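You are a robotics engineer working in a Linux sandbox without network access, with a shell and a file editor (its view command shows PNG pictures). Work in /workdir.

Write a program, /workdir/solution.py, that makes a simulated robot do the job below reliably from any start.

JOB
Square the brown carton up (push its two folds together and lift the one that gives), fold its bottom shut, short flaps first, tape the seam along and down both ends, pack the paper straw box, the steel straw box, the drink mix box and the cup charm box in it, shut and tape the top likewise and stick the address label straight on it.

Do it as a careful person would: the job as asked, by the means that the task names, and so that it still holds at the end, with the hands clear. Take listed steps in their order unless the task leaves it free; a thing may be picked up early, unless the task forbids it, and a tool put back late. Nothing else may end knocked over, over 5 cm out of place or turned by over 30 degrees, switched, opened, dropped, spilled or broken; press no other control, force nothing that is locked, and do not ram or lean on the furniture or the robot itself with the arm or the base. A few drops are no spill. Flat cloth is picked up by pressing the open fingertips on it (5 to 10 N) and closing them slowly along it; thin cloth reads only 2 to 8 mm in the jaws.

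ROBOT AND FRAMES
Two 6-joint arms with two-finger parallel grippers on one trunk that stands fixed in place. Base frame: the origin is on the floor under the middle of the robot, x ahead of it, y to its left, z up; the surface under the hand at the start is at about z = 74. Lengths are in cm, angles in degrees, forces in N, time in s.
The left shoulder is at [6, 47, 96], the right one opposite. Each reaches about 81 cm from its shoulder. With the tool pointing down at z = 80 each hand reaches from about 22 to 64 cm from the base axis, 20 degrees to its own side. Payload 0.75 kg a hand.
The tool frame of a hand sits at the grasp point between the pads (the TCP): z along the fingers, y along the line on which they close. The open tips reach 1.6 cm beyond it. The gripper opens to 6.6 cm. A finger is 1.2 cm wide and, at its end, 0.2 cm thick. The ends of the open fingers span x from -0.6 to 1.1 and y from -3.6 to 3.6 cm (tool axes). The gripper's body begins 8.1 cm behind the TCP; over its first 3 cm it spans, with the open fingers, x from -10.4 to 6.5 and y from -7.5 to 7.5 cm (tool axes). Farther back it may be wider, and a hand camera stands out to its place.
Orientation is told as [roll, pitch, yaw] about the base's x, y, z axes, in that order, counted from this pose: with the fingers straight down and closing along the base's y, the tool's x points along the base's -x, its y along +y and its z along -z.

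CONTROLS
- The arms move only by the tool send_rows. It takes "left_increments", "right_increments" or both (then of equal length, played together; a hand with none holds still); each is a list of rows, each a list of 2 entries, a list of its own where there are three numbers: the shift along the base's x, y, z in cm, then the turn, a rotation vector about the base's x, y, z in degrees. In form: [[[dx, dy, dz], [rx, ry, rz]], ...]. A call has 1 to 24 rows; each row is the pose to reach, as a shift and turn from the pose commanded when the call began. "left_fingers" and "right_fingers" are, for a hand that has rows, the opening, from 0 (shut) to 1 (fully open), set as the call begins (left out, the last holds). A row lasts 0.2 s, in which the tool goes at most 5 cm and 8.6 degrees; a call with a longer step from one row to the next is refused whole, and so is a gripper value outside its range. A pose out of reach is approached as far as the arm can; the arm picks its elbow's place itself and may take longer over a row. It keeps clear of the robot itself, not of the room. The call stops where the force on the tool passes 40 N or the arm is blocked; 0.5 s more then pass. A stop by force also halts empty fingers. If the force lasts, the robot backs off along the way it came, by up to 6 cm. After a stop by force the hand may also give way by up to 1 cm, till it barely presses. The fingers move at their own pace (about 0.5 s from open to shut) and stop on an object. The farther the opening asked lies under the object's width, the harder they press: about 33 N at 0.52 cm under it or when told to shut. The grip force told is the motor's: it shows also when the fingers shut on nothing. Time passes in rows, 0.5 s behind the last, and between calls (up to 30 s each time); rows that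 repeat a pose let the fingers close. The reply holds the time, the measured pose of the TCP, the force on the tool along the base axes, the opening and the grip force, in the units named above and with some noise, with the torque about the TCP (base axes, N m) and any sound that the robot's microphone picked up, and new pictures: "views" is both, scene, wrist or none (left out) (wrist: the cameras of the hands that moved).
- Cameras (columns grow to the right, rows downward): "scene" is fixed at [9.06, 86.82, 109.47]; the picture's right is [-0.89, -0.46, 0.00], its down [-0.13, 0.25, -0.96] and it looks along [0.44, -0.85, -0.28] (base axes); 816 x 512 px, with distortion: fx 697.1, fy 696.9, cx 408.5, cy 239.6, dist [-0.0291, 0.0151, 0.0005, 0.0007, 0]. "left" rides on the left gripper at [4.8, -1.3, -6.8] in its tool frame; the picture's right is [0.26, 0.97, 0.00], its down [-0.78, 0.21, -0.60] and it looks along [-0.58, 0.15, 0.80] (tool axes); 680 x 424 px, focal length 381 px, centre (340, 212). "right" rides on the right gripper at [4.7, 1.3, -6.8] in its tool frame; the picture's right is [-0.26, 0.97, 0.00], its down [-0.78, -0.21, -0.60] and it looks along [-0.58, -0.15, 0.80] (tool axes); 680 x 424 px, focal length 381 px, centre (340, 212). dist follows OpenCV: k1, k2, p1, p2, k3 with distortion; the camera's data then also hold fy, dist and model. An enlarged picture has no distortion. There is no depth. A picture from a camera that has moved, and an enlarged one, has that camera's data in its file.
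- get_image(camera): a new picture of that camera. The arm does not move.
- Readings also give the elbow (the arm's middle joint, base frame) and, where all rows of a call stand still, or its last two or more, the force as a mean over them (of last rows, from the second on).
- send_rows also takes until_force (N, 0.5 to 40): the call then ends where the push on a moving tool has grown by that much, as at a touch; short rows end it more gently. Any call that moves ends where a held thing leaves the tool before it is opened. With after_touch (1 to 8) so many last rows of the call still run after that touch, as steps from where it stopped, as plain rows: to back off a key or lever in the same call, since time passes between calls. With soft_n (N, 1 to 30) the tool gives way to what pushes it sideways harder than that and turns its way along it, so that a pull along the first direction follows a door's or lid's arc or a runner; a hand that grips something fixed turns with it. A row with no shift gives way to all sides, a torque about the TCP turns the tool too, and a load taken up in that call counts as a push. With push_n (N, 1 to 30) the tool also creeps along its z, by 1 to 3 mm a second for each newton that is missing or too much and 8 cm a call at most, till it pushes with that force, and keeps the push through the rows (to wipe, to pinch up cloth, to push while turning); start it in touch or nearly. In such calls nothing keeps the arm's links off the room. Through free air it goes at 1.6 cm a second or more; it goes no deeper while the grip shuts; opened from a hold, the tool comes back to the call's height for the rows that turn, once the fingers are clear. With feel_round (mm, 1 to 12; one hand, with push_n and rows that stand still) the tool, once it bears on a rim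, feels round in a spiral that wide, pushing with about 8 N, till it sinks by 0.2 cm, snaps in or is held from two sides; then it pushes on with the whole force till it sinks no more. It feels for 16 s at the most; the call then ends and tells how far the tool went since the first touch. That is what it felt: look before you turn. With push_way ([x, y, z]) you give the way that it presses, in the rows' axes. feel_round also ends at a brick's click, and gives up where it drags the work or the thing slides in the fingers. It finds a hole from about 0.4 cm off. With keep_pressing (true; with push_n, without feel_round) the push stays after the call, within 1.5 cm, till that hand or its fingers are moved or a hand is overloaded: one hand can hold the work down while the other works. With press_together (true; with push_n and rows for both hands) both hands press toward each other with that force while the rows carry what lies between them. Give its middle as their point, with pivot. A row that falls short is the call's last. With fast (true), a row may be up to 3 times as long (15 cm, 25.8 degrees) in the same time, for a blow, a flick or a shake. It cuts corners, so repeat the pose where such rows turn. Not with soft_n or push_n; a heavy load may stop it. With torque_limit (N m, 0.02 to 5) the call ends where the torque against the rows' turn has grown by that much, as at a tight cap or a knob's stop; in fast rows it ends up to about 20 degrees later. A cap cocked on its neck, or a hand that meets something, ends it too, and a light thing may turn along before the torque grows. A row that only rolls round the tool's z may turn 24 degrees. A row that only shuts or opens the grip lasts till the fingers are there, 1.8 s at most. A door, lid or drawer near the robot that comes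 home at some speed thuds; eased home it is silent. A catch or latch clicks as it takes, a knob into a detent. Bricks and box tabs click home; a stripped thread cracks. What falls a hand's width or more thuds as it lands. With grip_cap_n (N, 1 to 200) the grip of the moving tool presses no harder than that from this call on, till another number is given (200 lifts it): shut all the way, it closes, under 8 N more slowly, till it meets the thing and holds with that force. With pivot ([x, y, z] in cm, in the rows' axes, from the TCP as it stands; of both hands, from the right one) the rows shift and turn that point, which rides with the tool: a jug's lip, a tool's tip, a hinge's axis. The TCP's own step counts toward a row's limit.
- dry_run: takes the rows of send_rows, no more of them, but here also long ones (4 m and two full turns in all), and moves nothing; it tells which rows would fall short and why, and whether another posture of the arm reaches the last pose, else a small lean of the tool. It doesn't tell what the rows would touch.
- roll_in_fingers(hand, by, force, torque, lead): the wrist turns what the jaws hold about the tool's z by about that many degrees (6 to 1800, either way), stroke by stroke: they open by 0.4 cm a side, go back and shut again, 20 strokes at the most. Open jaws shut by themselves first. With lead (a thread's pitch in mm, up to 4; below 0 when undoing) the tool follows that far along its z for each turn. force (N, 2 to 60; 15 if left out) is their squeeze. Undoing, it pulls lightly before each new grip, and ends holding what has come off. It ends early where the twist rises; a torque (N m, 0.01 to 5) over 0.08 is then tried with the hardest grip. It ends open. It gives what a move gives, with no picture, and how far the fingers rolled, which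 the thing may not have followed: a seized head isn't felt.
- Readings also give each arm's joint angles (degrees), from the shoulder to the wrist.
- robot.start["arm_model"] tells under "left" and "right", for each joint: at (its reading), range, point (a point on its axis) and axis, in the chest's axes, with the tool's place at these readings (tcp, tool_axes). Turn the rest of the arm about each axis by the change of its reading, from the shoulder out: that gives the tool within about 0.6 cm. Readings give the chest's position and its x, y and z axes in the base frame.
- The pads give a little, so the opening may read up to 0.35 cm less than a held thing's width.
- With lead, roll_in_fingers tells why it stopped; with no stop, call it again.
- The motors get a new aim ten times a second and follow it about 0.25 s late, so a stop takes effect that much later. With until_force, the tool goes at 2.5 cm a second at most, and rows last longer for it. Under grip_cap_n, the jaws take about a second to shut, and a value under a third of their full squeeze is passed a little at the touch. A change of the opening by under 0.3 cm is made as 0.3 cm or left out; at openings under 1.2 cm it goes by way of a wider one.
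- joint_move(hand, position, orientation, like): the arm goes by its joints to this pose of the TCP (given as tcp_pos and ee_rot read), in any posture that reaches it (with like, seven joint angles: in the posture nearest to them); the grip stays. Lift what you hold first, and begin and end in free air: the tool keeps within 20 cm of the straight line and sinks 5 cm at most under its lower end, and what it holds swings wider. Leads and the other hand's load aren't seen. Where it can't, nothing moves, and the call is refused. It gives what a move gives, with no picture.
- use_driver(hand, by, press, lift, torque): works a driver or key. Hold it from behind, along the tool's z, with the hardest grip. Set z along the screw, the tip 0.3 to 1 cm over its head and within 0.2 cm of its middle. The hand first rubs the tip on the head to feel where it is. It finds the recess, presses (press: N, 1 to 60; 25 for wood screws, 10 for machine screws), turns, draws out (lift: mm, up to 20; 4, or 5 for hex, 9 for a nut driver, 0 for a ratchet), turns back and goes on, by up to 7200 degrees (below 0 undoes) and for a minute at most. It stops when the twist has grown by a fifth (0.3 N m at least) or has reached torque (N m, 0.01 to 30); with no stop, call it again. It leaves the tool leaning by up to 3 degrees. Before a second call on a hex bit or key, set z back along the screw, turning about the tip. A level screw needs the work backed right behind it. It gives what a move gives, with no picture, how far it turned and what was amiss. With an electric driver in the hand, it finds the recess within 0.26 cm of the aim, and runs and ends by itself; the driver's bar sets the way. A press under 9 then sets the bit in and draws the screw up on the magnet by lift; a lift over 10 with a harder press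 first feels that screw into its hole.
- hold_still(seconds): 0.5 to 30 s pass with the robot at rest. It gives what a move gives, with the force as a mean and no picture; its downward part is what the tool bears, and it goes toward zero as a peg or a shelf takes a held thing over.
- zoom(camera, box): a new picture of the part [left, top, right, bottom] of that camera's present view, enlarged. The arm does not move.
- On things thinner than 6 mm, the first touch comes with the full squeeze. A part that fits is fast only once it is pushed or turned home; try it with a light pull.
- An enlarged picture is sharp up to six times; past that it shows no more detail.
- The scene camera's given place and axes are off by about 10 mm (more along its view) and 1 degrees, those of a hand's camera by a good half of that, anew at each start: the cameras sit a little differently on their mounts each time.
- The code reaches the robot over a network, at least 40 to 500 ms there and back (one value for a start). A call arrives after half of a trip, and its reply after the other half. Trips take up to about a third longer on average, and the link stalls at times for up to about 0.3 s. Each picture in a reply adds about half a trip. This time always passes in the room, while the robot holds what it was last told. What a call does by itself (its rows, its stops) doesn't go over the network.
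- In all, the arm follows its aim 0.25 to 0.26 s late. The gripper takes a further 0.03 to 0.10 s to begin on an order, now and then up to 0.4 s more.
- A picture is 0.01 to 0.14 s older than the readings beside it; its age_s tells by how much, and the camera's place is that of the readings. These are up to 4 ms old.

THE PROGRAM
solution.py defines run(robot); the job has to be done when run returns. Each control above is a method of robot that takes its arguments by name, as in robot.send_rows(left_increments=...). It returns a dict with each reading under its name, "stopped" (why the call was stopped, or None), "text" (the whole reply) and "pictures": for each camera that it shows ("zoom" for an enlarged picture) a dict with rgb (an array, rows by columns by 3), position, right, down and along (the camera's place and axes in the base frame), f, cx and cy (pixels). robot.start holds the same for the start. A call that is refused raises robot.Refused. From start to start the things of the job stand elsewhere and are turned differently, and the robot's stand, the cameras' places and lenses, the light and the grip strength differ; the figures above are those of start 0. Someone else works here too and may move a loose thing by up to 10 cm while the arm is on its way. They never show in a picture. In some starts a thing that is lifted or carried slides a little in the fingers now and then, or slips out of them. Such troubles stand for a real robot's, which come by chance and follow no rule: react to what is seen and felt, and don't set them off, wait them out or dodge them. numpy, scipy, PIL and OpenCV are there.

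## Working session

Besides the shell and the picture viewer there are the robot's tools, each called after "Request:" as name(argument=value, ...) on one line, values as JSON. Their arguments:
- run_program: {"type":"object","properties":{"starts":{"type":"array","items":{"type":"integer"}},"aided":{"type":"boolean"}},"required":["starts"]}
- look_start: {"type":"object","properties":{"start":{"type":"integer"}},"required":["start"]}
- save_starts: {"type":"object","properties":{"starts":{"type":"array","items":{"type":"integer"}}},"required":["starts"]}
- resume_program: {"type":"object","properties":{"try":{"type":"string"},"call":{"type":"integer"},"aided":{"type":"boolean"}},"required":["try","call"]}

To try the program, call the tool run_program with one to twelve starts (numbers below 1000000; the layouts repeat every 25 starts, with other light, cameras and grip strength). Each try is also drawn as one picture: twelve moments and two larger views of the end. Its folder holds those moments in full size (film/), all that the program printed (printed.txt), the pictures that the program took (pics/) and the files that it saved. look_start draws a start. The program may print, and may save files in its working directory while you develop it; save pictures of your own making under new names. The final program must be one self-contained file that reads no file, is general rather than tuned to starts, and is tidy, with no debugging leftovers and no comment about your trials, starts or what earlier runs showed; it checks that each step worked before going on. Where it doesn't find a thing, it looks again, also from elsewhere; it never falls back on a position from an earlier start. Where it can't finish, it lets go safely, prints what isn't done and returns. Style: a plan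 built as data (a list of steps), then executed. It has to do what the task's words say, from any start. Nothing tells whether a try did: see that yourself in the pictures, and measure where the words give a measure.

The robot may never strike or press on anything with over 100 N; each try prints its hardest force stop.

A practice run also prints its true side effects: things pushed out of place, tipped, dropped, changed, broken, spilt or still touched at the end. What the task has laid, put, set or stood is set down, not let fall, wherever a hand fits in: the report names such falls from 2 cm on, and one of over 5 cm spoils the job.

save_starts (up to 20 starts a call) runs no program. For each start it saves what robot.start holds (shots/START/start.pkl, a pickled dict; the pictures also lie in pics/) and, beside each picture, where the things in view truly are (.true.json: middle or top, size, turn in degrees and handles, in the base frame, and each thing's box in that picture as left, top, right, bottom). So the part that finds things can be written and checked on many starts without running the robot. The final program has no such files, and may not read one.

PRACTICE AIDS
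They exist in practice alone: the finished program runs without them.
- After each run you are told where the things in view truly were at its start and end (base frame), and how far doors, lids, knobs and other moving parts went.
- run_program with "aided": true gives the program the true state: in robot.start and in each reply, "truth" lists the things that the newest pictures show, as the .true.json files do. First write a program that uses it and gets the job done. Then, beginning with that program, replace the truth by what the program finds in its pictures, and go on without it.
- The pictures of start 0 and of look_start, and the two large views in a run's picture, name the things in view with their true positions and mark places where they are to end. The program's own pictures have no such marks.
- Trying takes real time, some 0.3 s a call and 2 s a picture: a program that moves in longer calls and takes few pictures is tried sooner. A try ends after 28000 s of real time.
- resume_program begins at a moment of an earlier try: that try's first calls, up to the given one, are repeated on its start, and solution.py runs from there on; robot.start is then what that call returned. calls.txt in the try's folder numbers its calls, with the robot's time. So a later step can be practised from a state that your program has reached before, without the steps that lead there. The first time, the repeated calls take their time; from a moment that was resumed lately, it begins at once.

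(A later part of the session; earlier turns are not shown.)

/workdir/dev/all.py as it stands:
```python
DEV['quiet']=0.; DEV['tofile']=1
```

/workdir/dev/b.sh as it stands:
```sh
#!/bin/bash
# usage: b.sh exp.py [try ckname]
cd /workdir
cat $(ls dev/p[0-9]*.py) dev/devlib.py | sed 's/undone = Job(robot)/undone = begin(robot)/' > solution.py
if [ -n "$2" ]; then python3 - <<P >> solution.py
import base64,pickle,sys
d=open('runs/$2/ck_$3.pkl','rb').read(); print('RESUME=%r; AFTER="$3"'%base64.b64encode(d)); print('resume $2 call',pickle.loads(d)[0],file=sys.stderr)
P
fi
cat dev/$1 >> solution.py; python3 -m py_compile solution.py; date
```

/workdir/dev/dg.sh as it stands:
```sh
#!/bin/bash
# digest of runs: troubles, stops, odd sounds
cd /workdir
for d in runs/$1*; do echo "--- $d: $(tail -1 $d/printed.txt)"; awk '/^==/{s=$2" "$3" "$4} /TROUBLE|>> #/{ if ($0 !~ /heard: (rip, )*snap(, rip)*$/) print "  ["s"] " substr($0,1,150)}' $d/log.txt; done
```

```bash
cd /workdir
for d in runs/104*; do echo $d $(tail -1 $d/printed.txt | cut -c1-60); done; dev/b.sh all.py
```

```text
runs/104_start101 The job is done.
runs/104_start102 The job is done.
runs/104_start103 The job is done.
runs/104_start104 Not done: fold the top shut; tape the top; stick the label o
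runs/104_start105 The job is done.
runs/104_start107 The job is done.
runs/104_start108 The job is done.
runs/104_start110 The job is done.
runs/104_start111 The job is done.
runs/104_start113 The job is done.
runs/104_start114 Not done: tape the bottom; turn it over; spread its top flap
runs/104_start115 Not done: fold the top shut; tape the top; stick the label o
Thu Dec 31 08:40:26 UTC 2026
```

Request:
run_program(starts=[206,217,218,219,220,221,222,223,224,204,214,215], aided=true)

```text
start 206: the program ran to its end; ended at 610 s after 259 calls; force stops 0; side effects: none; picture: runs/109_start206/film.png
truly, at the start (base frame, cm): brown carton middle [46.4, 9.2, 74.2], turned -80.0 degrees; paper straw box middle [45.8, 50.0, 76.0], turned -7.0 degrees; brown carton inside top [42.3, 8.4, 81.3], turned -80.0 degrees; steel straw box middle [44.9, 42.8, 75.6], turned -7.0 degrees; drink mix box middle [49.2, 34.8, 76.2], turned -7.0 degrees; cup charm box middle [38.9, 36.1, 75.9], turned -7.0 degrees; address label middle [54.4, -22.0, 81.5], turned -90.0 degrees; white goods tray middle [44.9, 42.7, 74.6], turned -97.0 degrees; brown carton back bottom flap middle [40.6, -6.1, 75.1], turned to 0.0 degrees (shut 90.0, open 0.0); brown carton front bottom flap middle [38.2, 7.7, 74.2], turned to 0.0 degrees (shut 90.0, open 0.0); brown carton left bottom flap middle [37.9, 11.2, 74.8], turned to 0.0 degrees (shut 90.0, open 0.0); brown carton back wall middle [48.9, -4.6, 75.1], turned to 178.0 degrees (shut 90.0, open 0.0); brown carton left wall middle [45.8, 12.6, 74.8], turned to 2.0 degrees (shut 90.0, open 0.0); brown carton back top flap middle [57.1, -3.1, 75.1], turned to 0.0 degrees (shut 90.0, open 0.0); brown carton left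 top flap middle [53.7, 14.0, 74.8], turned to 0.0 degrees (shut 90.0, open 0.0); brown carton front top flap middle [54.7, 10.6, 74.2], turned to 0.0 degrees (shut 90.0, open 0.0)
truly, at the end (base frame, cm): brown carton middle [46.4, 9.2, 74.2], turned -80.0 degrees; paper straw box middle [45.8, 50.0, 76.0], turned -7.0 degrees; brown carton inside top [42.3, 8.4, 81.3], turned -80.0 degrees; steel straw box middle [44.9, 42.8, 75.6], turned -7.0 degrees; drink mix box middle [49.2, 34.8, 76.2], turned -7.0 degrees; cup charm box middle [38.9, 36.1, 75.9], turned -7.0 degrees; address label middle [54.4, -22.0, 81.5], turned -90.0 degrees; red tape gun middle [44.9, -39.5, 76.9], turned 5.0 degrees; white goods tray middle [44.9, 42.7, 74.6], turned -97.0 degrees
truly, parts that move: brown carton back bottom flap turns from 90 (shut) to 0 (open) degrees: 0 at the start, 0 to 0 on the way, 0 at the end; brown carton front bottom flap turns from 90 (shut) to 0 (open) degrees: 0 at the start, 0 to 0 on the way, 0 at the end; brown carton left bottom flap turns from 90 (shut) to 0 (open) degrees: 0 at the start, 0 to 0 on the way, 0 at the end; brown carton back wall turns from 90 (shut) to 0 (open) degrees: 178 at the start, 178 to 178 on the way, 178 at the end; brown carton left wall turns from 90 (shut) to 0 (open) degrees: 2 at the start, 2 to 2 on the way, 2 at the end; brown carton back top flap turns from 90 (shut) to 0 (open) degrees: 0 at the start, 0 to 0 on the way, 0 at the end; brown carton left top flap turns from 90 (shut) to 0 (open) degrees: 0 at the start, 0 to 0 on the way, 0 at the end; brown carton front top flap turns from 90 (shut) to 0 (open) degrees: 0 at the start, 0 to 0 on the way, 0 at the end
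Not done: find the things; square the carton up; stand it bottom up; fold the bottom shut; tape the bottom; have the gun back in its place after the bottom; turn it over; spread its top flaps; pack the paper straw box; pack the steel straw box; pack the drink mix box; pack the cup charm box; fold the top shut; tape the top; have the gun back in its place after the top; stick the label on; press the label down.

start 217: the program ran to its end; ended at 1608 s after 749 calls; force stops 0; side effects: none; picture: runs/109_start217/film.png
truly, at the start (base frame, cm): brown carton middle [43.2, -5.4, 74.2], turned -96.0 degrees; paper straw box middle [42.7, 35.7, 76.0], turned 2.0 degrees; brown carton inside top [39.0, -4.9, 81.3], turned -96.0 degrees; steel straw box middle [43.0, 28.5, 75.6], turned 2.0 degrees; drink mix box middle [48.4, 21.2, 76.2], turned 2.0 degrees; cup charm box middle [38.0, 20.9, 75.9], turned 2.0 degrees; address label middle [53.3, -37.6, 81.5], turned -87.0 degrees; brown carton front bottom flap middle [34.9, -4.4, 74.2], turned to 0.0 degrees (shut 90.0, open 0.0); brown carton left bottom flap middle [35.7, -1.0, 74.8], turned to 0.0 degrees (shut 90.0, open 0.0); brown carton back bottom flap middle [33.3, -18.3, 75.1], turned to 0.0 degrees (shut 90.0, open 0.0); brown carton left wall middle [43.6, -1.9, 74.8], turned to 2.0 degrees (shut 90.0, open 0.0); brown carton back wall middle [41.6, -19.3, 75.1], turned to 178.0 degrees (shut 90.0, open 0.0); brown carton right bottom flap middle [33.3, -21.9, 74.4], turned to -0.0 degrees (shut 90.0, open 0.0); white goods tray middle [43.0, 28.4, 74.6], turned -88.0 degrees; brown carton front top flap middle [51.5, -6.3, 74.2], turned to 0.0 degrees (shut 90.0, open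 0.0); brown carton left top flap middle [51.5, -2.8, 74.8], turned to 0.0 degrees (shut 90.0, open 0.0)
truly, at the end (base frame, cm): brown carton middle [45.7, -11.8, 79.0], turned -90.0 degrees; address label middle [35.7, -11.9, 84.0], turned 1.0 degrees; red tape gun middle [42.7, -52.2, 76.9], turned 2.0 degrees; brown carton right top flap middle [38.6, -18.9, 83.4], turned to 89.9 degrees (shut 90.0, open 0.0); brown carton right wall middle [38.5, -22.5, 79.0], turned to 89.9 degrees (shut 90.0, open 0.0); white goods tray middle [43.0, 28.4, 74.6], turned -88.0 degrees; label feeder middle [55.9, -37.4, 77.7], turned -87.0 degrees; brown carton back top flap middle [34.9, -11.8, 83.8], turned to 90.3 degrees (shut 90.0, open 0.0); brown carton front top flap middle [42.2, -11.8, 83.8], turned to 89.8 degrees (shut 90.0, open 0.0); brown carton back wall middle [31.4, -11.8, 79.0], turned to 90.1 degrees (shut 90.0, open 0.0)
truly, parts that move: brown carton front bottom flap turns from 90 (shut) to 0 (open) degrees: 0 at the start, -0.5 to 90.3 on the way, 90 at the end; brown carton left bottom flap turns from 90 (shut) to 0 (open) degrees: 0 at the start, 0 to 133.1 on the way, 89.7 at the end; brown carton back bottom flap turns from 90 (shut) to 0 (open) degrees: 0 at the start, -1.3 to 90.1 on the way, 90 at the end; brown carton left wall turns from 90 (shut) to 0 (open) degrees: 2 at the start, 2 to 92.3 on the way, 89.9 at the end; brown carton back wall turns from 90 (shut) to 0 (open) degrees: 178 at the start, 45 to 178 on the way, 90.1 at the end; brown carton right bottom flap turns from 90 (shut) to 0 (open) degrees: -0 at the start, -0.1 to 132.8 on the way, 89.7 at the end; brown carton front top flap turns from 90 (shut) to 0 (open) degrees: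 0 at the start, -95.6 to 90.3 on the way, 89.8 at the end; brown carton left top flap turns from 90 (shut) to 0 (open) degrees: 0 at the start, 0 to 133.3 on the way, 89.9 at the end
The job is done.

start 218: the program ran to its end; ended at 1626 s after 763 calls; force stops 0; side effects: none; picture: runs/109_start218/film.png
truly, at the start (base frame, cm): brown carton middle [44.0, 4.0, 74.2], turned -90.0 degrees; paper straw box middle [42.5, 44.0, 76.0], turned 2.0 degrees; brown carton inside top [39.8, 4.0, 81.3], turned -90.0 degrees; steel straw box middle [42.9, 36.8, 75.6], turned 2.0 degrees; drink mix box middle [48.4, 29.6, 76.2], turned 2.0 degrees; cup charm box middle [38.0, 29.2, 75.9], turned 2.0 degrees; address label middle [52.9, -26.5, 81.5], turned -85.0 degrees; brown carton back bottom flap middle [35.7, -10.0, 75.1], turned to 0.0 degrees (shut 90.0, open 0.0); white goods tray middle [42.9, 36.7, 74.6], turned -88.0 degrees; brown carton front bottom flap middle [35.7, 4.0, 74.2], turned to 0.0 degrees (shut 90.0, open 0.0); brown carton right bottom flap middle [36.1, -13.5, 74.4], turned to -0.0 degrees (shut 90.0, open 0.0); brown carton left bottom flap middle [36.1, 7.5, 74.8], turned to 0.0 degrees (shut 90.0, open 0.0); brown carton back wall middle [44.0, -10.0, 75.1], turned to 178.0 degrees (shut 90.0, open 0.0); brown carton left wall middle [44.0, 7.5, 74.8], turned to 2.0 degrees (shut 90.0, open 0.0); brown carton left top flap middle [52.0, 7.5, 74.8], turned to 0.0 degrees (shut 90.0, open 0.0); brown carton back top flap middle [52.4, -10.0, 75.1], turned to 0.0 degrees (shut 90.0, open 0.0)
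truly, at the end (base frame, cm): brown carton middle [46.4, -4.8, 79.0], turned -90.0 degrees; address label middle [36.4, -4.9, 84.0], turned 0.0 degrees; red tape gun middle [42.7, -42.5, 76.9], turned 4.0 degrees; white goods tray middle [42.9, 36.7, 74.6], turned -88.0 degrees; brown carton right top flap middle [39.2, -12.0, 83.4], turned to 90.0 degrees (shut 90.0, open 0.0); brown carton right wall middle [39.2, -15.6, 79.0], turned to 89.4 degrees (shut 90.0, open 0.0); label feeder middle [55.5, -26.3, 77.7], turned -85.0 degrees
truly, parts that move: brown carton back bottom flap turns from 90 (shut) to 0 (open) degrees: 0 at the start, -1.3 to 90.3 on the way, 90 at the end; brown carton front bottom flap turns from 90 (shut) to 0 (open) degrees: 0 at the start, -0.1 to 90.3 on the way, 90 at the end; brown carton right bottom flap turns from 90 (shut) to 0 (open) degrees: -0 at the start, -0.1 to 133.2 on the way, 89.7 at the end; brown carton left bottom flap turns from 90 (shut) to 0 (open) degrees: 0 at the start, 0 to 133.1 on the way, 89.7 at the end; brown carton back wall turns from 90 (shut) to 0 (open) degrees: 178 at the start, 45 to 178 on the way, 90.6 at the end; brown carton left wall turns from 90 (shut) to 0 (open) degrees: 2 at the start, 2 to 92.7 on the way, 89.4 at the end; brown carton left top flap turns from 90 (shut) to 0 (open) degrees: 0 at the start, 0 to 133.5 on the way, 90 at the end; brown carton back top flap turns from 90 (shut) to 0 (open) degrees: 0 at the start, -107.9 to 90.3 on the way, 90.3 at the end
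The job is done.

start 219: the program ran to its end; ended at 466 s after 272 calls; force stops 0; side effects: none; picture: runs/109_start219/film.png
truly, at the start (base frame, cm): brown carton middle [42.6, -6.1, 74.2], turned -105.0 degrees; paper straw box middle [43.9, 34.3, 76.0], turned 8.0 degrees; brown carton inside top [38.5, -5.1, 81.3], turned -105.0 degrees; steel straw box middle [45.0, 27.2, 75.6], turned 8.0 degrees; drink mix box middle [51.2, 20.6, 76.2], turned 8.0 degrees; cup charm box middle [40.9, 19.1, 75.9], turned 8.0 degrees; address label middle [51.7, -36.7, 81.5], turned -87.0 degrees; brown carton front bottom flap middle [34.5, -4.0, 74.2], turned to 0.0 degrees (shut 90.0, open 0.0); brown carton left bottom flap middle [35.8, -0.7, 74.8], turned to 0.0 degrees (shut 90.0, open 0.0); brown carton back bottom flap middle [30.8, -17.5, 75.1], turned to 0.0 degrees (shut 90.0, open 0.0); brown carton left wall middle [43.5, -2.8, 74.8], turned to 2.0 degrees (shut 90.0, open 0.0); brown carton back wall middle [38.9, -19.7, 75.1], turned to 178.0 degrees (shut 90.0, open 0.0); brown carton right bottom flap middle [30.3, -21.0, 74.4], turned to -0.0 degrees (shut 90.0, open 0.0); white goods tray middle [45.0, 27.1, 74.6], turned -82.0 degrees; brown carton left top flap middle [51.2, -4.8, 74.8], turned to 0.0 degrees (shut 90.0, open 0.0); brown carton front top flap middle [50.7, -8.3, 74.2], turned to 0.0 degrees (shut 90.0, open 0.0)
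truly, at the end (base frame, cm): brown carton middle [39.7, -9.8, 74.2], turned -97.0 degrees; brown carton inside top [35.5, -9.2, 81.3], turned -97.0 degrees; steel straw box middle [45.0, 27.2, 75.6], turned 8.0 degrees; drink mix box middle [51.2, 20.6, 76.2], turned 8.0 degrees; cup charm box middle [40.9, 19.1, 75.9], turned 8.0 degrees; address label middle [51.7, -36.7, 81.5], turned -87.0 degrees; red tape gun middle [44.7, -54.1, 76.9], turned -7.0 degrees; white goods tray middle [45.0, 27.1, 74.6], turned -82.0 degrees; label feeder middle [54.3, -36.6, 77.7], turned -87.0 degrees; brown carton right bottom flap middle [29.5, -26.1, 74.4], turned to -0.0 degrees (shut 90.0, open 0.0); brown carton right wall middle [37.4, -27.2, 74.4], turned to 2.0 degrees (shut 90.0, open 0.0)
truly, parts that move: brown carton front bottom flap turns from 90 (shut) to 0 (open) degrees: 0 at the start, 0 to 0 on the way, 0 at the end; brown carton left bottom flap turns from 90 (shut) to 0 (open) degrees: 0 at the start, 0 to 0 on the way, 0 at the end; brown carton back bottom flap turns from 90 (shut) to 0 (open) degrees: 0 at the start, 0 to 0 on the way, 0 at the end; brown carton left wall turns from 90 (shut) to 0 (open) degrees: 2 at the start, 2 to 2 on the way, 2 at the end; brown carton back wall turns from 90 (shut) to 0 (open) degrees: 178 at the start, 178 to 178 on the way, 178 at the end; brown carton right bottom flap turns from 90 (shut) to 0 (open) degrees: -0 at the start, -0 to -0 on the way, -0 at the end; brown carton left top flap turns from 90 (shut) to 0 (open) degrees: 0 at the start, 0 to 0 on the way, 0 at the end; brown carton front top flap turns from 90 (shut) to 0 (open) degrees: 0 at the start, 0 to 0 on the way, 0 at the end
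Not done: square the carton up; stand it bottom up; fold the bottom shut; tape the bottom; have the gun back in its place after the bottom; turn it over; spread its top flaps; pack the paper straw box; pack the steel straw box; pack the drink mix box; pack the cup charm box; fold the top shut; tape the top; have the gun back in its place after the top; stick the label on; press the label down.

start 220: the program ran to its end; ended at 1650 s after 749 calls; force stops 0; side effects: none; picture: runs/109_start220/film.png
truly, at the start (base frame, cm): brown carton middle [46.5, -1.9, 74.2], turned -72.0 degrees; paper straw box middle [40.4, 41.0, 76.0], turned 16.0 degrees; brown carton inside top [42.5, -3.2, 81.3], turned -72.0 degrees; steel straw box middle [42.4, 34.1, 75.6], turned 16.0 degrees; drink mix box middle [49.4, 28.4, 76.2], turned 16.0 degrees; cup charm box middle [39.4, 25.6, 75.9], turned 16.0 degrees; address label middle [54.4, -32.0, 81.5], turned -90.0 degrees; brown carton left bottom flap middle [37.8, -1.0, 74.8], turned to 0.0 degrees (shut 90.0, open 0.0); white goods tray middle [42.4, 34.0, 74.6], turned -74.0 degrees; brown carton front bottom flap middle [38.5, -4.5, 74.2], turned to 0.0 degrees (shut 90.0, open 0.0); brown carton left wall middle [45.4, 1.4, 74.8], turned to 2.0 degrees (shut 90.0, open 0.0); brown carton back bottom flap middle [42.8, -17.8, 75.1], turned to 0.0 degrees (shut 90.0, open 0.0); brown carton back wall middle [50.8, -15.3, 75.1], turned to 178.0 degrees (shut 90.0, open 0.0); brown carton left top flap middle [53.1, 3.8, 74.8], turned to 0.0 degrees (shut 90.0, open 0.0); brown carton front top flap middle [54.5, 0.6, 74.2], turned to 0.0 degrees (shut 90.0, open 0.0); brown carton back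 top flap middle [58.8, -12.7, 75.1], turned to 0.0 degrees (shut 90.0, open 0.0)
truly, at the end (base frame, cm): brown carton middle [47.0, -10.2, 79.0], turned -90.0 degrees; cup charm box middle [36.5, -10.6, 79.4], turned -90.0 degrees; address label middle [36.9, -10.3, 84.0], turned 0.0 degrees; red tape gun middle [46.5, -48.7, 76.9], turned 4.0 degrees; white goods tray middle [42.4, 34.0, 74.6], turned -74.0 degrees; brown carton right top flap middle [39.9, -17.3, 83.4], turned to 90.0 degrees (shut 90.0, open 0.0); brown carton right wall middle [39.9, -20.9, 79.0], turned to 89.9 degrees (shut 90.0, open 0.0); label feeder middle [57.0, -32.0, 77.7], turned -90.0 degrees; brown carton back top flap middle [36.2, -10.2, 83.8], turned to 90.3 degrees (shut 90.0, open 0.0)
truly, parts that move: brown carton left bottom flap turns from 90 (shut) to 0 (open) degrees: 0 at the start, 0 to 133.5 on the way, 89.7 at the end; brown carton front bottom flap turns from 90 (shut) to 0 (open) degrees: 0 at the start, 0 to 90.3 on the way, 90 at the end; brown carton left wall turns from 90 (shut) to 0 (open) degrees: 2 at the start, 2 to 135 on the way, 89.9 at the end; brown carton back bottom flap turns from 90 (shut) to 0 (open) degrees: 0 at the start, -1.3 to 90.3 on the way, 90 at the end; brown carton back wall turns from 90 (shut) to 0 (open) degrees: 178 at the start, 45 to 178 on the way, 90.1 at the end; brown carton left top flap turns from 90 (shut) to 0 (open) degrees: 0 at the start, 0 to 133.2 on the way, 90 at the end; brown carton front top flap turns from 90 (shut) to 0 (open) degrees: 0 at the start, -99.5 to 90.3 on the way, 90.1 at the end; brown carton back top flap turns from 90 (shut) to 0 (open) degrees: 0 at the start, -108.2 to 90.3 on the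 way, 90.3 at the end
The job is done.

start 221: the program ran to its end; ended at 1723 s after 786 calls; force stops 0; side effects: none; picture: runs/109_start221/film.png
truly, at the start (base frame, cm): brown carton middle [43.2, 0.0, 74.2], turned -87.0 degrees; paper straw box middle [45.7, 39.9, 76.0], turned 13.0 degrees; brown carton inside top [39.0, -0.2, 81.3], turned -87.0 degrees; steel straw box middle [47.3, 32.8, 75.6], turned 13.0 degrees; drink mix box middle [54.0, 26.8, 76.2], turned 13.0 degrees; cup charm box middle [43.8, 24.5, 75.9], turned 13.0 degrees; address label middle [54.6, -31.5, 81.5], turned -83.0 degrees; white goods tray middle [47.3, 32.7, 74.6], turned -77.0 degrees; brown carton back bottom flap middle [35.5, -14.4, 75.1], turned to 0.0 degrees (shut 90.0, open 0.0); brown carton front bottom flap middle [34.8, -0.4, 74.2], turned to 0.0 degrees (shut 90.0, open 0.0); brown carton left bottom flap middle [35.1, 3.1, 74.8], turned to 0.0 degrees (shut 90.0, open 0.0); brown carton left wall middle [43.0, 3.5, 74.8], turned to 2.0 degrees (shut 90.0, open 0.0); brown carton back wall middle [43.8, -14.0, 75.1], turned to 178.0 degrees (shut 90.0, open 0.0); brown carton left top flap middle [51.0, 3.9, 74.8], turned to 0.0 degrees (shut 90.0, open 0.0); brown carton front top flap middle [51.6, 0.4, 74.2], turned to 0.0 degrees (shut 90.0, open 0.0); brown carton back top flap middle [52.2, -13.6, 75.1], turned to 0.0 degrees (shut 90.0, open 0.0)
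truly, at the end (base frame, cm): brown carton middle [45.9, -9.7, 79.0], turned -92.0 degrees; paper straw box middle [34.7, -9.8, 76.3], turned -87.0 degrees; address label middle [35.8, -9.4, 84.0], turned -2.0 degrees; red tape gun middle [42.6, -46.6, 76.9], turned -1.0 degrees; brown carton right top flap middle [38.3, -16.9, 83.4], turned to 90.0 degrees (shut 90.0, open 0.0); brown carton right wall middle [38.3, -20.4, 79.0], turned to 87.3 degrees (shut 90.0, open 0.0); white goods tray middle [47.7, 32.8, 74.6], turned -77.0 degrees; brown carton back top flap middle [35.1, -9.9, 83.8], turned to 90.3 degrees (shut 90.0, open 0.0); label feeder middle [57.2, -31.2, 77.7], turned -83.0 degrees
truly, parts that move: brown carton back bottom flap turns from 90 (shut) to 0 (open) degrees: 0 at the start, -1.5 to 90.3 on the way, 90 at the end; brown carton front bottom flap turns from 90 (shut) to 0 (open) degrees: 0 at the start, -1.5 to 90.3 on the way, 90 at the end; brown carton left bottom flap turns from 90 (shut) to 0 (open) degrees: 0 at the start, 0 to 133.6 on the way, 89.7 at the end; brown carton left wall turns from 90 (shut) to 0 (open) degrees: 2 at the start, 2 to 135 on the way, 87.3 at the end; brown carton back wall turns from 90 (shut) to 0 (open) degrees: 178 at the start, 45 to 178 on the way, 92.7 at the end; brown carton left top flap turns from 90 (shut) to 0 (open) degrees: 0 at the start, 0 to 133.5 on the way, 90 at the end; brown carton front top flap turns from 90 (shut) to 0 (open) degrees: 0 at the start, -96.6 to 90.3 on the way, 90.2 at the end; brown carton back top flap turns from 90 (shut) to 0 (open) degrees: 0 at the start, -108 to 90.3 on the way, 90.3 at the end
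The job is done.

start 222: the program ran to its end; ended at 1696 s after 827 calls; force stops 0; side effects: none; picture: runs/109_start222/film.png
truly, at the start (base frame, cm): brown carton middle [44.2, 4.5, 74.2], turned -82.0 degrees; paper straw box middle [44.6, 45.2, 76.0], turned 1.0 degrees; brown carton inside top [40.0, 3.9, 81.3], turned -82.0 degrees; steel straw box middle [44.7, 38.0, 75.6], turned 1.0 degrees; drink mix box middle [50.1, 30.7, 76.2], turned 1.0 degrees; cup charm box middle [39.7, 30.4, 75.9], turned 1.0 degrees; address label middle [54.4, -27.0, 81.5], turned -90.0 degrees; brown carton back bottom flap middle [37.8, -10.5, 75.1], turned to 0.0 degrees (shut 90.0, open 0.0); brown carton front bottom flap middle [35.9, 3.3, 74.2], turned to 0.0 degrees (shut 90.0, open 0.0); brown carton back wall middle [46.2, -9.4, 75.1], turned to 178.0 degrees (shut 90.0, open 0.0); brown carton left bottom flap middle [35.8, 6.9, 74.8], turned to 0.0 degrees (shut 90.0, open 0.0); brown carton left wall middle [43.7, 8.0, 74.8], turned to 2.0 degrees (shut 90.0, open 0.0); white goods tray middle [44.7, 37.9, 74.6], turned -89.0 degrees; brown carton back top flap middle [54.5, -8.2, 75.1], turned to 0.0 degrees (shut 90.0, open 0.0); brown carton front top flap middle [52.5, 5.7, 74.2], turned to 0.0 degrees (shut 90.0, open 0.0); brown carton left top flap middle [51.6, 9.1, 74.8], turned to 0.0 degrees (shut 90.0, open 0.0)
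truly, at the end (base frame, cm): brown carton middle [47.2, -5.2, 79.0], turned -91.0 degrees; address label middle [37.5, -5.2, 84.0], turned -1.0 degrees; red tape gun middle [45.7, -42.0, 76.9], turned -3.0 degrees; white goods tray middle [44.8, 37.8, 74.6], turned -89.0 degrees; brown carton right top flap middle [39.9, -12.3, 83.4], turned to 90.0 degrees (shut 90.0, open 0.0); brown carton right wall middle [39.8, -15.8, 79.0], turned to 89.5 degrees (shut 90.0, open 0.0)
truly, parts that move: brown carton back bottom flap turns from 90 (shut) to 0 (open) degrees: 0 at the start, -1.3 to 90.3 on the way, 90 at the end; brown carton front bottom flap turns from 90 (shut) to 0 (open) degrees: 0 at the start, -0.5 to 90.3 on the way, 90 at the end; brown carton back wall turns from 90 (shut) to 0 (open) degrees: 178 at the start, 45 to 178 on the way, 90.5 at the end; brown carton left bottom flap turns from 90 (shut) to 0 (open) degrees: 0 at the start, 0 to 133.4 on the way, 89.7 at the end; brown carton left wall turns from 90 (shut) to 0 (open) degrees: 2 at the start, 2 to 135 on the way, 89.5 at the end; brown carton back top flap turns from 90 (shut) to 0 (open) degrees: 0 at the start, -109.9 to 90.3 on the way, 90.3 at the end; brown carton front top flap turns from 90 (shut) to 0 (open) degrees: 0 at the start, -99.4 to 90.3 on the way, 89.9 at the end; brown carton left top flap turns from 90 (shut) to 0 (open) degrees: 0 at the start, 0 to 134.4 on the way, 89.9 at the end
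The job is done.

start 223: the program ran to its end; ended at 1624 s after 759 calls; force stops 0; side effects: none; picture: runs/109_start223/film.png
truly, at the start (base frame, cm): brown carton middle [42.1, -1.5, 74.2], turned -98.0 degrees; paper straw box middle [46.2, 39.3, 76.0], turned 1.0 degrees; brown carton inside top [37.9, -0.9, 81.3], turned -98.0 degrees; steel straw box middle [46.3, 32.1, 75.6], turned 1.0 degrees; drink mix box middle [51.6, 24.7, 76.2], turned 1.0 degrees; cup charm box middle [41.2, 24.6, 75.9], turned 1.0 degrees; address label middle [54.1, -31.5, 81.5], turned -85.0 degrees; white goods tray middle [46.3, 32.0, 74.6], turned -89.0 degrees; red tape gun middle [43.7, -47.6, 76.9], turned -3.0 degrees; brown carton left bottom flap middle [34.7, 3.1, 74.8], turned to 0.0 degrees (shut 90.0, open 0.0); brown carton left wall middle [42.6, 2.0, 74.8], turned to 2.0 degrees (shut 90.0, open 0.0); brown carton front bottom flap middle [33.8, -0.3, 74.2], turned to 0.0 degrees (shut 90.0, open 0.0); brown carton left top flap middle [50.5, 0.9, 74.8], turned to 0.0 degrees (shut 90.0, open 0.0); brown carton front top flap middle [50.4, -2.7, 74.2], turned to 0.0 degrees (shut 90.0, open 0.0); yellow t-shirt middle [63.6, 56.8, 77.2], its own corners (two of the hem, then the upper outer ends) [[64.0, 48.9, 74.1], [63.2, 56.1, 74.1], [73.4, 61.7, 74.1], [55.9, 51.3, 74.1]], the middle of its top edge [65.9, 65.2, 74.5], 21% lying open
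truly, at the end (base frame, cm): brown carton middle [47.1, -10.5, 79.0], turned -91.0 degrees; cup charm box middle [36.9, -10.3, 79.4], turned -89.0 degrees; address label middle [36.9, -10.3, 84.0], turned -1.0 degrees; red tape gun middle [43.5, -47.4, 76.9], turned -3.0 degrees; brown carton right top flap middle [39.6, -17.7, 83.4], turned to 90.0 degrees (shut 90.0, open 0.0); brown carton right wall middle [39.7, -21.3, 79.0], turned to 87.7 degrees (shut 90.0, open 0.0); white goods tray middle [46.3, 32.0, 74.6], turned -89.0 degrees; brown carton back top flap middle [36.3, -10.8, 83.8], turned to 90.3 degrees (shut 90.0, open 0.0); label feeder middle [56.7, -31.3, 77.7], turned -85.0 degrees
truly, parts that move: brown carton left bottom flap turns from 90 (shut) to 0 (open) degrees: 0 at the start, 0 to 133.3 on the way, 89.7 at the end; brown carton left wall turns from 90 (shut) to 0 (open) degrees: 2 at the start, 2 to 92.4 on the way, 87.7 at the end; brown carton front bottom flap turns from 90 (shut) to 0 (open) degrees: 0 at the start, -0.3 to 90.3 on the way, 90 at the end; brown carton left top flap turns from 90 (shut) to 0 (open) degrees: 0 at the start, 0 to 133.7 on the way, 90 at the end; brown carton front top flap turns from 90 (shut) to 0 (open) degrees: 0 at the start, -105.2 to 90.3 on the way, 90 at the end; brown carton back bottom flap turns from 90 (shut) to 0 (open) degrees: 0 at the start, -1.4 to 90.3 on the way, 90 at the end; brown carton back wall turns from 90 (shut) to 0 (open) degrees: 178 at the start, 45 to 178 on the way, 92.3 at the end; brown carton back top flap turns from 90 (shut) to 0 (open) degrees: 0 at the start, -107.5 to 90.4 on the way, 90.3 at the end
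The job is done.

start 224: the program ran to its end; ended at 1932 s after 970 calls; force stops 0; side effects: none; picture: runs/109_start224/film.png
truly, at the start (base frame, cm): brown carton middle [46.5, -1.0, 74.2], turned -87.0 degrees; paper straw box middle [40.2, 40.7, 76.0], turned 16.0 degrees; brown carton inside top [42.3, -1.2, 81.3], turned -87.0 degrees; steel straw box middle [42.1, 33.7, 75.6], turned 16.0 degrees; drink mix box middle [49.1, 28.0, 76.2], turned 16.0 degrees; cup charm box middle [39.1, 25.2, 75.9], turned 16.0 degrees; address label middle [52.0, -32.2, 81.5], turned -93.0 degrees; brown carton front bottom flap middle [38.2, -1.4, 74.2], turned to 0.0 degrees (shut 90.0, open 0.0); brown carton left bottom flap middle [38.4, 2.2, 74.8], turned to 0.0 degrees (shut 90.0, open 0.0); white goods tray middle [42.1, 33.6, 74.6], turned -74.0 degrees; brown carton back bottom flap middle [38.8, -15.3, 75.1], turned to 0.0 degrees (shut 90.0, open 0.0); brown carton left wall middle [46.4, 2.5, 74.8], turned to 2.0 degrees (shut 90.0, open 0.0); brown carton back wall middle [47.2, -14.9, 75.1], turned to 178.0 degrees (shut 90.0, open 0.0); brown carton left top flap middle [54.4, 2.9, 74.8], turned to 0.0 degrees (shut 90.0, open 0.0); brown carton front top flap middle [54.9, -0.6, 74.2], turned to 0.0 degrees (shut 90.0, open 0.0); brown carton back top flap middle [55.6, -14.6, 75.1], turned to 0.0 degrees (shut 90.0, open 0.0)
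truly, at the end (base frame, cm): brown carton middle [43.7, -10.1, 79.0], turned -93.0 degrees; address label middle [33.4, -9.9, 84.0], turned -2.0 degrees; red tape gun middle [46.6, -47.1, 76.9], turned 4.0 degrees; brown carton right top flap middle [36.0, -17.2, 83.4], turned to 89.9 degrees (shut 90.0, open 0.0); white goods tray middle [42.1, 33.6, 74.6], turned -74.0 degrees; brown carton right wall middle [36.0, -20.8, 79.0], turned to 87.4 degrees (shut 90.0, open 0.0); label feeder middle [54.6, -32.4, 77.7], turned -93.0 degrees; brown carton back top flap middle [32.9, -10.3, 83.8], turned to 90.3 degrees (shut 90.0, open 0.0); brown carton front top flap middle [40.1, -10.0, 83.8], turned to 89.8 degrees (shut 90.0, open 0.0)
truly, parts that move: brown carton front bottom flap turns from 90 (shut) to 0 (open) degrees: 0 at the start, -0.8 to 90.3 on the way, 90 at the end; brown carton left bottom flap turns from 90 (shut) to 0 (open) degrees: 0 at the start, 0 to 132.9 on the way, 89.7 at the end; brown carton back bottom flap turns from 90 (shut) to 0 (open) degrees: 0 at the start, -1.2 to 90.2 on the way, 90 at the end; brown carton left wall turns from 90 (shut) to 0 (open) degrees: 2 at the start, 2 to 135 on the way, 87.4 at the end; brown carton back wall turns from 90 (shut) to 0 (open) degrees: 178 at the start, 45 to 178 on the way, 92.6 at the end; brown carton left top flap turns from 90 (shut) to 0 (open) degrees: 0 at the start, 0 to 131.7 on the way, 89.9 at the end; brown carton front top flap turns from 90 (shut) to 0 (open) degrees: 0 at the start, -104.4 to 90.3 on the way, 89.8 at the end; brown carton back top flap turns from 90 (shut) to 0 (open) degrees: 0 at the start, -103.6 to 90.3 on the way, 90.3 at the end
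The job is done.

start 204: the program ran to its end; ended at 1833 s after 753 calls; force stops 0; side effects: none; picture: runs/109_start204/film.png
truly, at the start (base frame, cm): brown carton middle [49.1, -5.0, 74.2], turned -72.0 degrees; paper straw box middle [52.4, 35.8, 76.0], turned -2.0 degrees; brown carton inside top [45.0, -6.3, 81.3], turned -72.0 degrees; steel straw box middle [52.2, 28.6, 75.6], turned -2.0 degrees; drink mix box middle [57.1, 21.0, 76.2], turned -2.0 degrees; cup charm box middle [46.7, 21.4, 75.9], turned -2.0 degrees; address label middle [59.4, -37.0, 81.5], turned -90.0 degrees; brown carton front bottom flap middle [41.1, -7.6, 74.2], turned to 0.0 degrees (shut 90.0, open 0.0); brown carton left bottom flap middle [40.4, -4.1, 74.8], turned to 0.0 degrees (shut 90.0, open 0.0); white goods tray middle [52.2, 28.5, 74.6], turned -92.0 degrees; brown carton back bottom flap middle [45.3, -20.9, 75.1], turned to 0.0 degrees (shut 90.0, open 0.0); brown carton left wall middle [48.0, -1.7, 74.8], turned to 2.0 degrees (shut 90.0, open 0.0); brown carton back wall middle [53.3, -18.3, 75.1], turned to 178.0 degrees (shut 90.0, open 0.0); brown carton left top flap middle [55.6, 0.8, 74.8], turned to 0.0 degrees (shut 90.0, open 0.0); brown carton front top flap middle [57.0, -2.5, 74.2], turned to 0.0 degrees (shut 90.0, open 0.0); brown carton back top flap middle [61.3, -15.8, 75.1], turned to 0.0 degrees (shut 90.0, open 0.0)
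truly, at the end (base frame, cm): brown carton middle [45.8, -11.4, 79.0], turned -91.0 degrees; address label middle [35.7, -11.2, 84.0], turned -1.0 degrees; brown carton right top flap middle [38.5, -18.4, 83.4], turned to 89.9 degrees (shut 90.0, open 0.0); red tape gun middle [48.3, -53.2, 76.9], turned -11.0 degrees; brown carton right wall middle [38.5, -22.0, 79.0], turned to 89.9 degrees (shut 90.0, open 0.0); brown carton back top flap middle [35.0, -11.2, 83.8], turned to 90.3 degrees (shut 90.0, open 0.0); brown carton front top flap middle [42.3, -11.3, 83.8], turned to 90.1 degrees (shut 90.0, open 0.0); white goods tray middle [52.1, 28.6, 74.6], turned -92.0 degrees
truly, parts that move: brown carton front bottom flap turns from 90 (shut) to 0 (open) degrees: 0 at the start, -0.8 to 90.3 on the way, 90 at the end; brown carton left bottom flap turns from 90 (shut) to 0 (open) degrees: 0 at the start, 0 to 133.1 on the way, 89.7 at the end; brown carton back bottom flap turns from 90 (shut) to 0 (open) degrees: 0 at the start, -1.3 to 90.3 on the way, 90 at the end; brown carton left wall turns from 90 (shut) to 0 (open) degrees: 2 at the start, 2 to 135 on the way, 89.9 at the end; brown carton back wall turns from 90 (shut) to 0 (open) degrees: 178 at the start, 45 to 178 on the way, 90.1 at the end; brown carton left top flap turns from 90 (shut) to 0 (open) degrees: 0 at the start, 0 to 133.8 on the way, 89.9 at the end; brown carton front top flap turns from 90 (shut) to 0 (open) degrees: 0 at the start, -93.7 to 90.3 on the way, 90.1 at the end; brown carton back top flap turns from 90 (shut) to 0 (open) degrees: 0 at the start, -106.8 to 90.3 on the way, 90.3 at the end
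The job is done.

start 214: the program ran to its end; ended at 1600 s after 742 calls; force stops 0; side effects: none; picture: runs/109_start214/film.png
truly, at the start (base frame, cm): brown carton middle [42.7, 4.5, 74.2], turned -95.0 degrees; paper straw box middle [44.3, 45.8, 76.0], turned -13.0 degrees; brown carton inside top [38.5, 4.8, 81.3], turned -95.0 degrees; steel straw box middle [42.7, 38.8, 75.6], turned -13.0 degrees; drink mix box middle [46.2, 30.4, 76.2], turned -13.0 degrees; cup charm box middle [36.0, 32.7, 75.9], turned -13.0 degrees; address label middle [54.4, -27.0, 81.5], turned -90.0 degrees; brown carton back bottom flap middle [33.1, -8.7, 75.1], turned to 0.0 degrees (shut 90.0, open 0.0); brown carton right bottom flap middle [33.1, -12.3, 74.4], turned to -0.0 degrees (shut 90.0, open 0.0); brown carton front bottom flap middle [34.3, 5.2, 74.2], turned to 0.0 degrees (shut 90.0, open 0.0); brown carton back wall middle [41.4, -9.5, 75.1], turned to 178.0 degrees (shut 90.0, open 0.0); white goods tray middle [42.7, 38.7, 74.6], turned -103.0 degrees; brown carton left bottom flap middle [35.0, 8.7, 74.8], turned to 0.0 degrees (shut 90.0, open 0.0); brown carton left wall middle [43.0, 8.0, 74.8], turned to 2.0 degrees (shut 90.0, open 0.0); brown carton back top flap middle [49.8, -10.2, 75.1], turned to 0.0 degrees (shut 90.0, open 0.0); brown carton front top flap middle [51.0, 3.7, 74.2], turned to 0.0 degrees (shut 90.0, open 0.0)
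truly, at the end (base frame, cm): brown carton middle [46.5, -5.2, 79.0], turned -90.0 degrees; address label middle [36.4, -5.2, 84.0], turned 1.0 degrees; red tape gun middle [44.4, -43.0, 76.9], turned 3.0 degrees; white goods tray middle [42.7, 38.7, 74.6], turned -103.0 degrees; brown carton right top flap middle [39.4, -12.3, 83.4], turned to 90.0 degrees (shut 90.0, open 0.0); brown carton right wall middle [39.4, -15.9, 79.0], turned to 90.0 degrees (shut 90.0, open 0.0)
truly, parts that move: brown carton back bottom flap turns from 90 (shut) to 0 (open) degrees: 0 at the start, -1.3 to 90.3 on the way, 90 at the end; brown carton right bottom flap turns from 90 (shut) to 0 (open) degrees: -0 at the start, -0.1 to 133.2 on the way, 89.7 at the end; brown carton front bottom flap turns from 90 (shut) to 0 (open) degrees: 0 at the start, 0 to 90.3 on the way, 90 at the end; brown carton back wall turns from 90 (shut) to 0 (open) degrees: 178 at the start, 45 to 178 on the way, 90.1 at the end; brown carton left bottom flap turns from 90 (shut) to 0 (open) degrees: 0 at the start, 0 to 133.2 on the way, 89.7 at the end; brown carton left wall turns from 90 (shut) to 0 (open) degrees: 2 at the start, 2 to 92.6 on the way, 89.9 at the end; brown carton back top flap turns from 90 (shut) to 0 (open) degrees: 0 at the start, -107.9 to 90.3 on the way, 90.3 at the end; brown carton front top flap turns from 90 (shut) to 0 (open) degrees: 0 at the start, -95.7 to 90.3 on the way, 90.2 at the end
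The job is done.

start 215: the program ran to its end; ended at 1711 s after 765 calls; force stops 0; side effects: none; picture: runs/109_start215/film.png
truly, at the start (base frame, cm): brown carton middle [47.8, -6.8, 74.2], turned -112.0 degrees; paper straw box middle [50.1, 35.1, 76.0], turned 10.0 degrees; brown carton inside top [43.9, -5.2, 81.3], turned -112.0 degrees; steel straw box middle [51.3, 28.0, 75.6], turned 10.0 degrees; drink mix box middle [57.7, 21.6, 76.2], turned 10.0 degrees; cup charm box middle [47.5, 19.8, 75.9], turned 10.0 degrees; address label middle [58.6, -36.4, 81.5], turned -87.0 degrees; brown carton back bottom flap middle [34.7, -16.5, 75.1], turned to 0.0 degrees (shut 90.0, open 0.0); white goods tray middle [51.3, 27.9, 74.6], turned -80.0 degrees; brown carton right bottom flap middle [33.7, -19.9, 74.4], turned to -0.0 degrees (shut 90.0, open 0.0); brown carton back wall middle [42.4, -19.7, 75.1], turned to 178.0 degrees (shut 90.0, open 0.0); brown carton front bottom flap middle [40.0, -3.6, 74.2], turned to 0.0 degrees (shut 90.0, open 0.0); brown carton left bottom flap middle [41.8, -0.5, 74.8], turned to 0.0 degrees (shut 90.0, open 0.0); brown carton back top flap middle [50.2, -22.9, 75.1], turned to 0.0 degrees (shut 90.0, open 0.0); brown carton left wall middle [49.1, -3.5, 74.8], turned to 2.0 degrees (shut 90.0, open 0.0); brown carton front top flap middle [55.5, -10.0, 74.2], turned to 0.0 degrees (shut 90.0, open 0.0)
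truly, at the end (base frame, cm): brown carton middle [46.6, -12.2, 79.0], turned -90.0 degrees; cup charm box middle [36.2, -12.0, 79.4], turned -90.0 degrees; address label middle [36.5, -12.1, 84.0], turned 0.0 degrees; brown carton right top flap middle [39.4, -19.3, 83.4], turned to 89.9 degrees (shut 90.0, open 0.0); brown carton right wall middle [39.4, -22.9, 79.0], turned to 89.9 degrees (shut 90.0, open 0.0); red tape gun middle [51.0, -54.2, 76.9], turned 5.0 degrees; brown carton back top flap middle [35.8, -12.2, 83.8], turned to 90.3 degrees (shut 90.0, open 0.0); brown carton front top flap middle [43.0, -12.2, 83.8], turned to 90.1 degrees (shut 90.0, open 0.0); white goods tray middle [51.4, 27.9, 74.6], turned -80.0 degrees; brown carton back wall middle [32.2, -12.2, 79.0], turned to 90.1 degrees (shut 90.0, open 0.0); label feeder middle [61.2, -36.3, 77.7], turned -87.0 degrees
truly, parts that move: brown carton back bottom flap turns from 90 (shut) to 0 (open) degrees: 0 at the start, -1.3 to 90.3 on the way, 90 at the end; brown carton right bottom flap turns from 90 (shut) to 0 (open) degrees: -0 at the start, -0.1 to 132.8 on the way, 89.7 at the end; brown carton back wall turns from 90 (shut) to 0 (open) degrees: 178 at the start, 45 to 178 on the way, 90.1 at the end; brown carton front bottom flap turns from 90 (shut) to 0 (open) degrees: 0 at the start, -0.6 to 90.3 on the way, 90 at the end; brown carton left bottom flap turns from 90 (shut) to 0 (open) degrees: 0 at the start, 0 to 132.9 on the way, 89.7 at the end; brown carton back top flap turns from 90 (shut) to 0 (open) degrees: 0 at the start, -107.7 to 90.3 on the way, 90.3 at the end; brown carton left wall turns from 90 (shut) to 0 (open) degrees: 2 at the start, 2 to 92.5 on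 the way, 89.9 at the end; brown carton front top flap turns from 90 (shut) to 0 (open) degrees: 0 at the start, -88.3 to 90.3 on the way, 90.1 at the end
The job is done.
```

```bash
cd /workdir; dev/dg.sh 109 | cut -c1-170 | awk '{ if ($0==p) n++; else print; p=$0 }' | head -120
```

```text
--- runs/109_start204: The job is done.
  [take_box paper straw] TROUBLE #372 the paper straw box is not between the fingers
  [check_packed paper straw] TROUBLE #386 the paper straw box is not seen in the carton
--- runs/109_start206: Not done: find the things; square the carton up; stand it bottom up; fold the bottom shut; tape the bottom; have the gun back in its place after th
  [survey #44 cpu=6] TROUBLE #57 the drink mix box was not found
  [survey #110 cpu=14] TROUBLE #123 the drink mix box was not found
  [survey #176 cpu=22] TROUBLE #189 the drink mix box was not found
  [survey #242 cpu=30] TROUBLE #255 the drink mix box was not found
--- runs/109_start214: The job is done.
--- runs/109_start215: The job is done.
--- runs/109_start217: The job is done.
--- runs/109_start218: The job is done.
--- runs/109_start219: Not done: square the carton up; stand it bottom up; fold the bottom shut; tape the bottom; have the gun back in its place after the bottom; turn it
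  [align #53 cpu=7]    >> #59 right hand out of reach, approached as far as the arm can: row 3 (row 3: the arm would meet the robot's body; short by 1.1 cm and 0.0 degree
  [align #53 cpu=7]    >> #60 right hand out of reach, approached as far as the arm can: row 1 (row 1: the arm would meet the robot's body; short by 0.6 cm and 0.0 degree
  [align #53 cpu=7]    >> #61 right hand out of reach, approached as far as the arm can: row 1 (row 1: the arm would meet the robot's body; short by 0.6 cm and 0.0 degree
  [align #53 cpu=7]    >> #62 right hand out of reach, approached as far as the arm can: row 1 (row 1: the arm would meet the robot's body; short by 1.1 cm and 0.0 degree
  [align #53 cpu=7]    >> #78 right hand out of reach, approached as far as the arm can: row 2 (row 2: the arm would meet the robot's body; short by 0.6 cm and 0.0 degree
  [align #53 cpu=7]    >> #79 right hand out of reach, approached as far as the arm can: row 1 (row 1: the arm would meet the robot's body; short by 3.3 cm and 3.0 degree
  [align #53 cpu=7] TROUBLE #102 the flat carton does not slide into place
  [align #109 cpu=11] TROUBLE #157 the flat carton does not slide into place
  [align #164 cpu=17] TROUBLE #212 the flat carton does not slide into place
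  [align #219 cpu=22] TROUBLE #267 the flat carton does not slide into place
--- runs/109_start220: The job is done.
--- runs/109_start221: The job is done.
  [take_box steel straw] TROUBLE #410 the steel straw box is not between the fingers
  [check_packed steel straw] TROUBLE #424 the steel straw box is not seen in the carton
--- runs/109_start222: The job is done.
  [stow_box steel straw]    >> #405 stopped in row 4 (left hand): the held thing left the tool; the commanded pose is now the measured one
  [stow_box steel straw] TROUBLE #405 a move was stopped: stopped in row 4 (left hand): the held thing left the tool; the commanded pose is now the measured one
  [check_packed steel straw] TROUBLE #422 the steel straw box is not seen in the carton
  [take_box drink mix] TROUBLE #451 the drink mix box is not between the fingers
  [check_packed drink mix] TROUBLE #465 the drink mix box is not seen in the carton
  [take_box drink mix] TROUBLE #489 the drink mix box is not between the fingers
  [check_packed drink mix] TROUBLE #503 the drink mix box is not seen in the carton
--- runs/109_start223: The job is done.
--- runs/109_start224: The job is done.
  [check_tape #659 cpu=87] TROUBLE #676 the tape does not cover the seam and both ends
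  [check_tape #683 cpu=93] TROUBLE #699 the tape does not cover the seam and both ends
  [check_tape #769 cpu=99] TROUBLE #786 the tape does not cover the seam and both ends
  [check_tape #793 cpu=105] TROUBLE #809 the tape does not cover the seam and both ends
```

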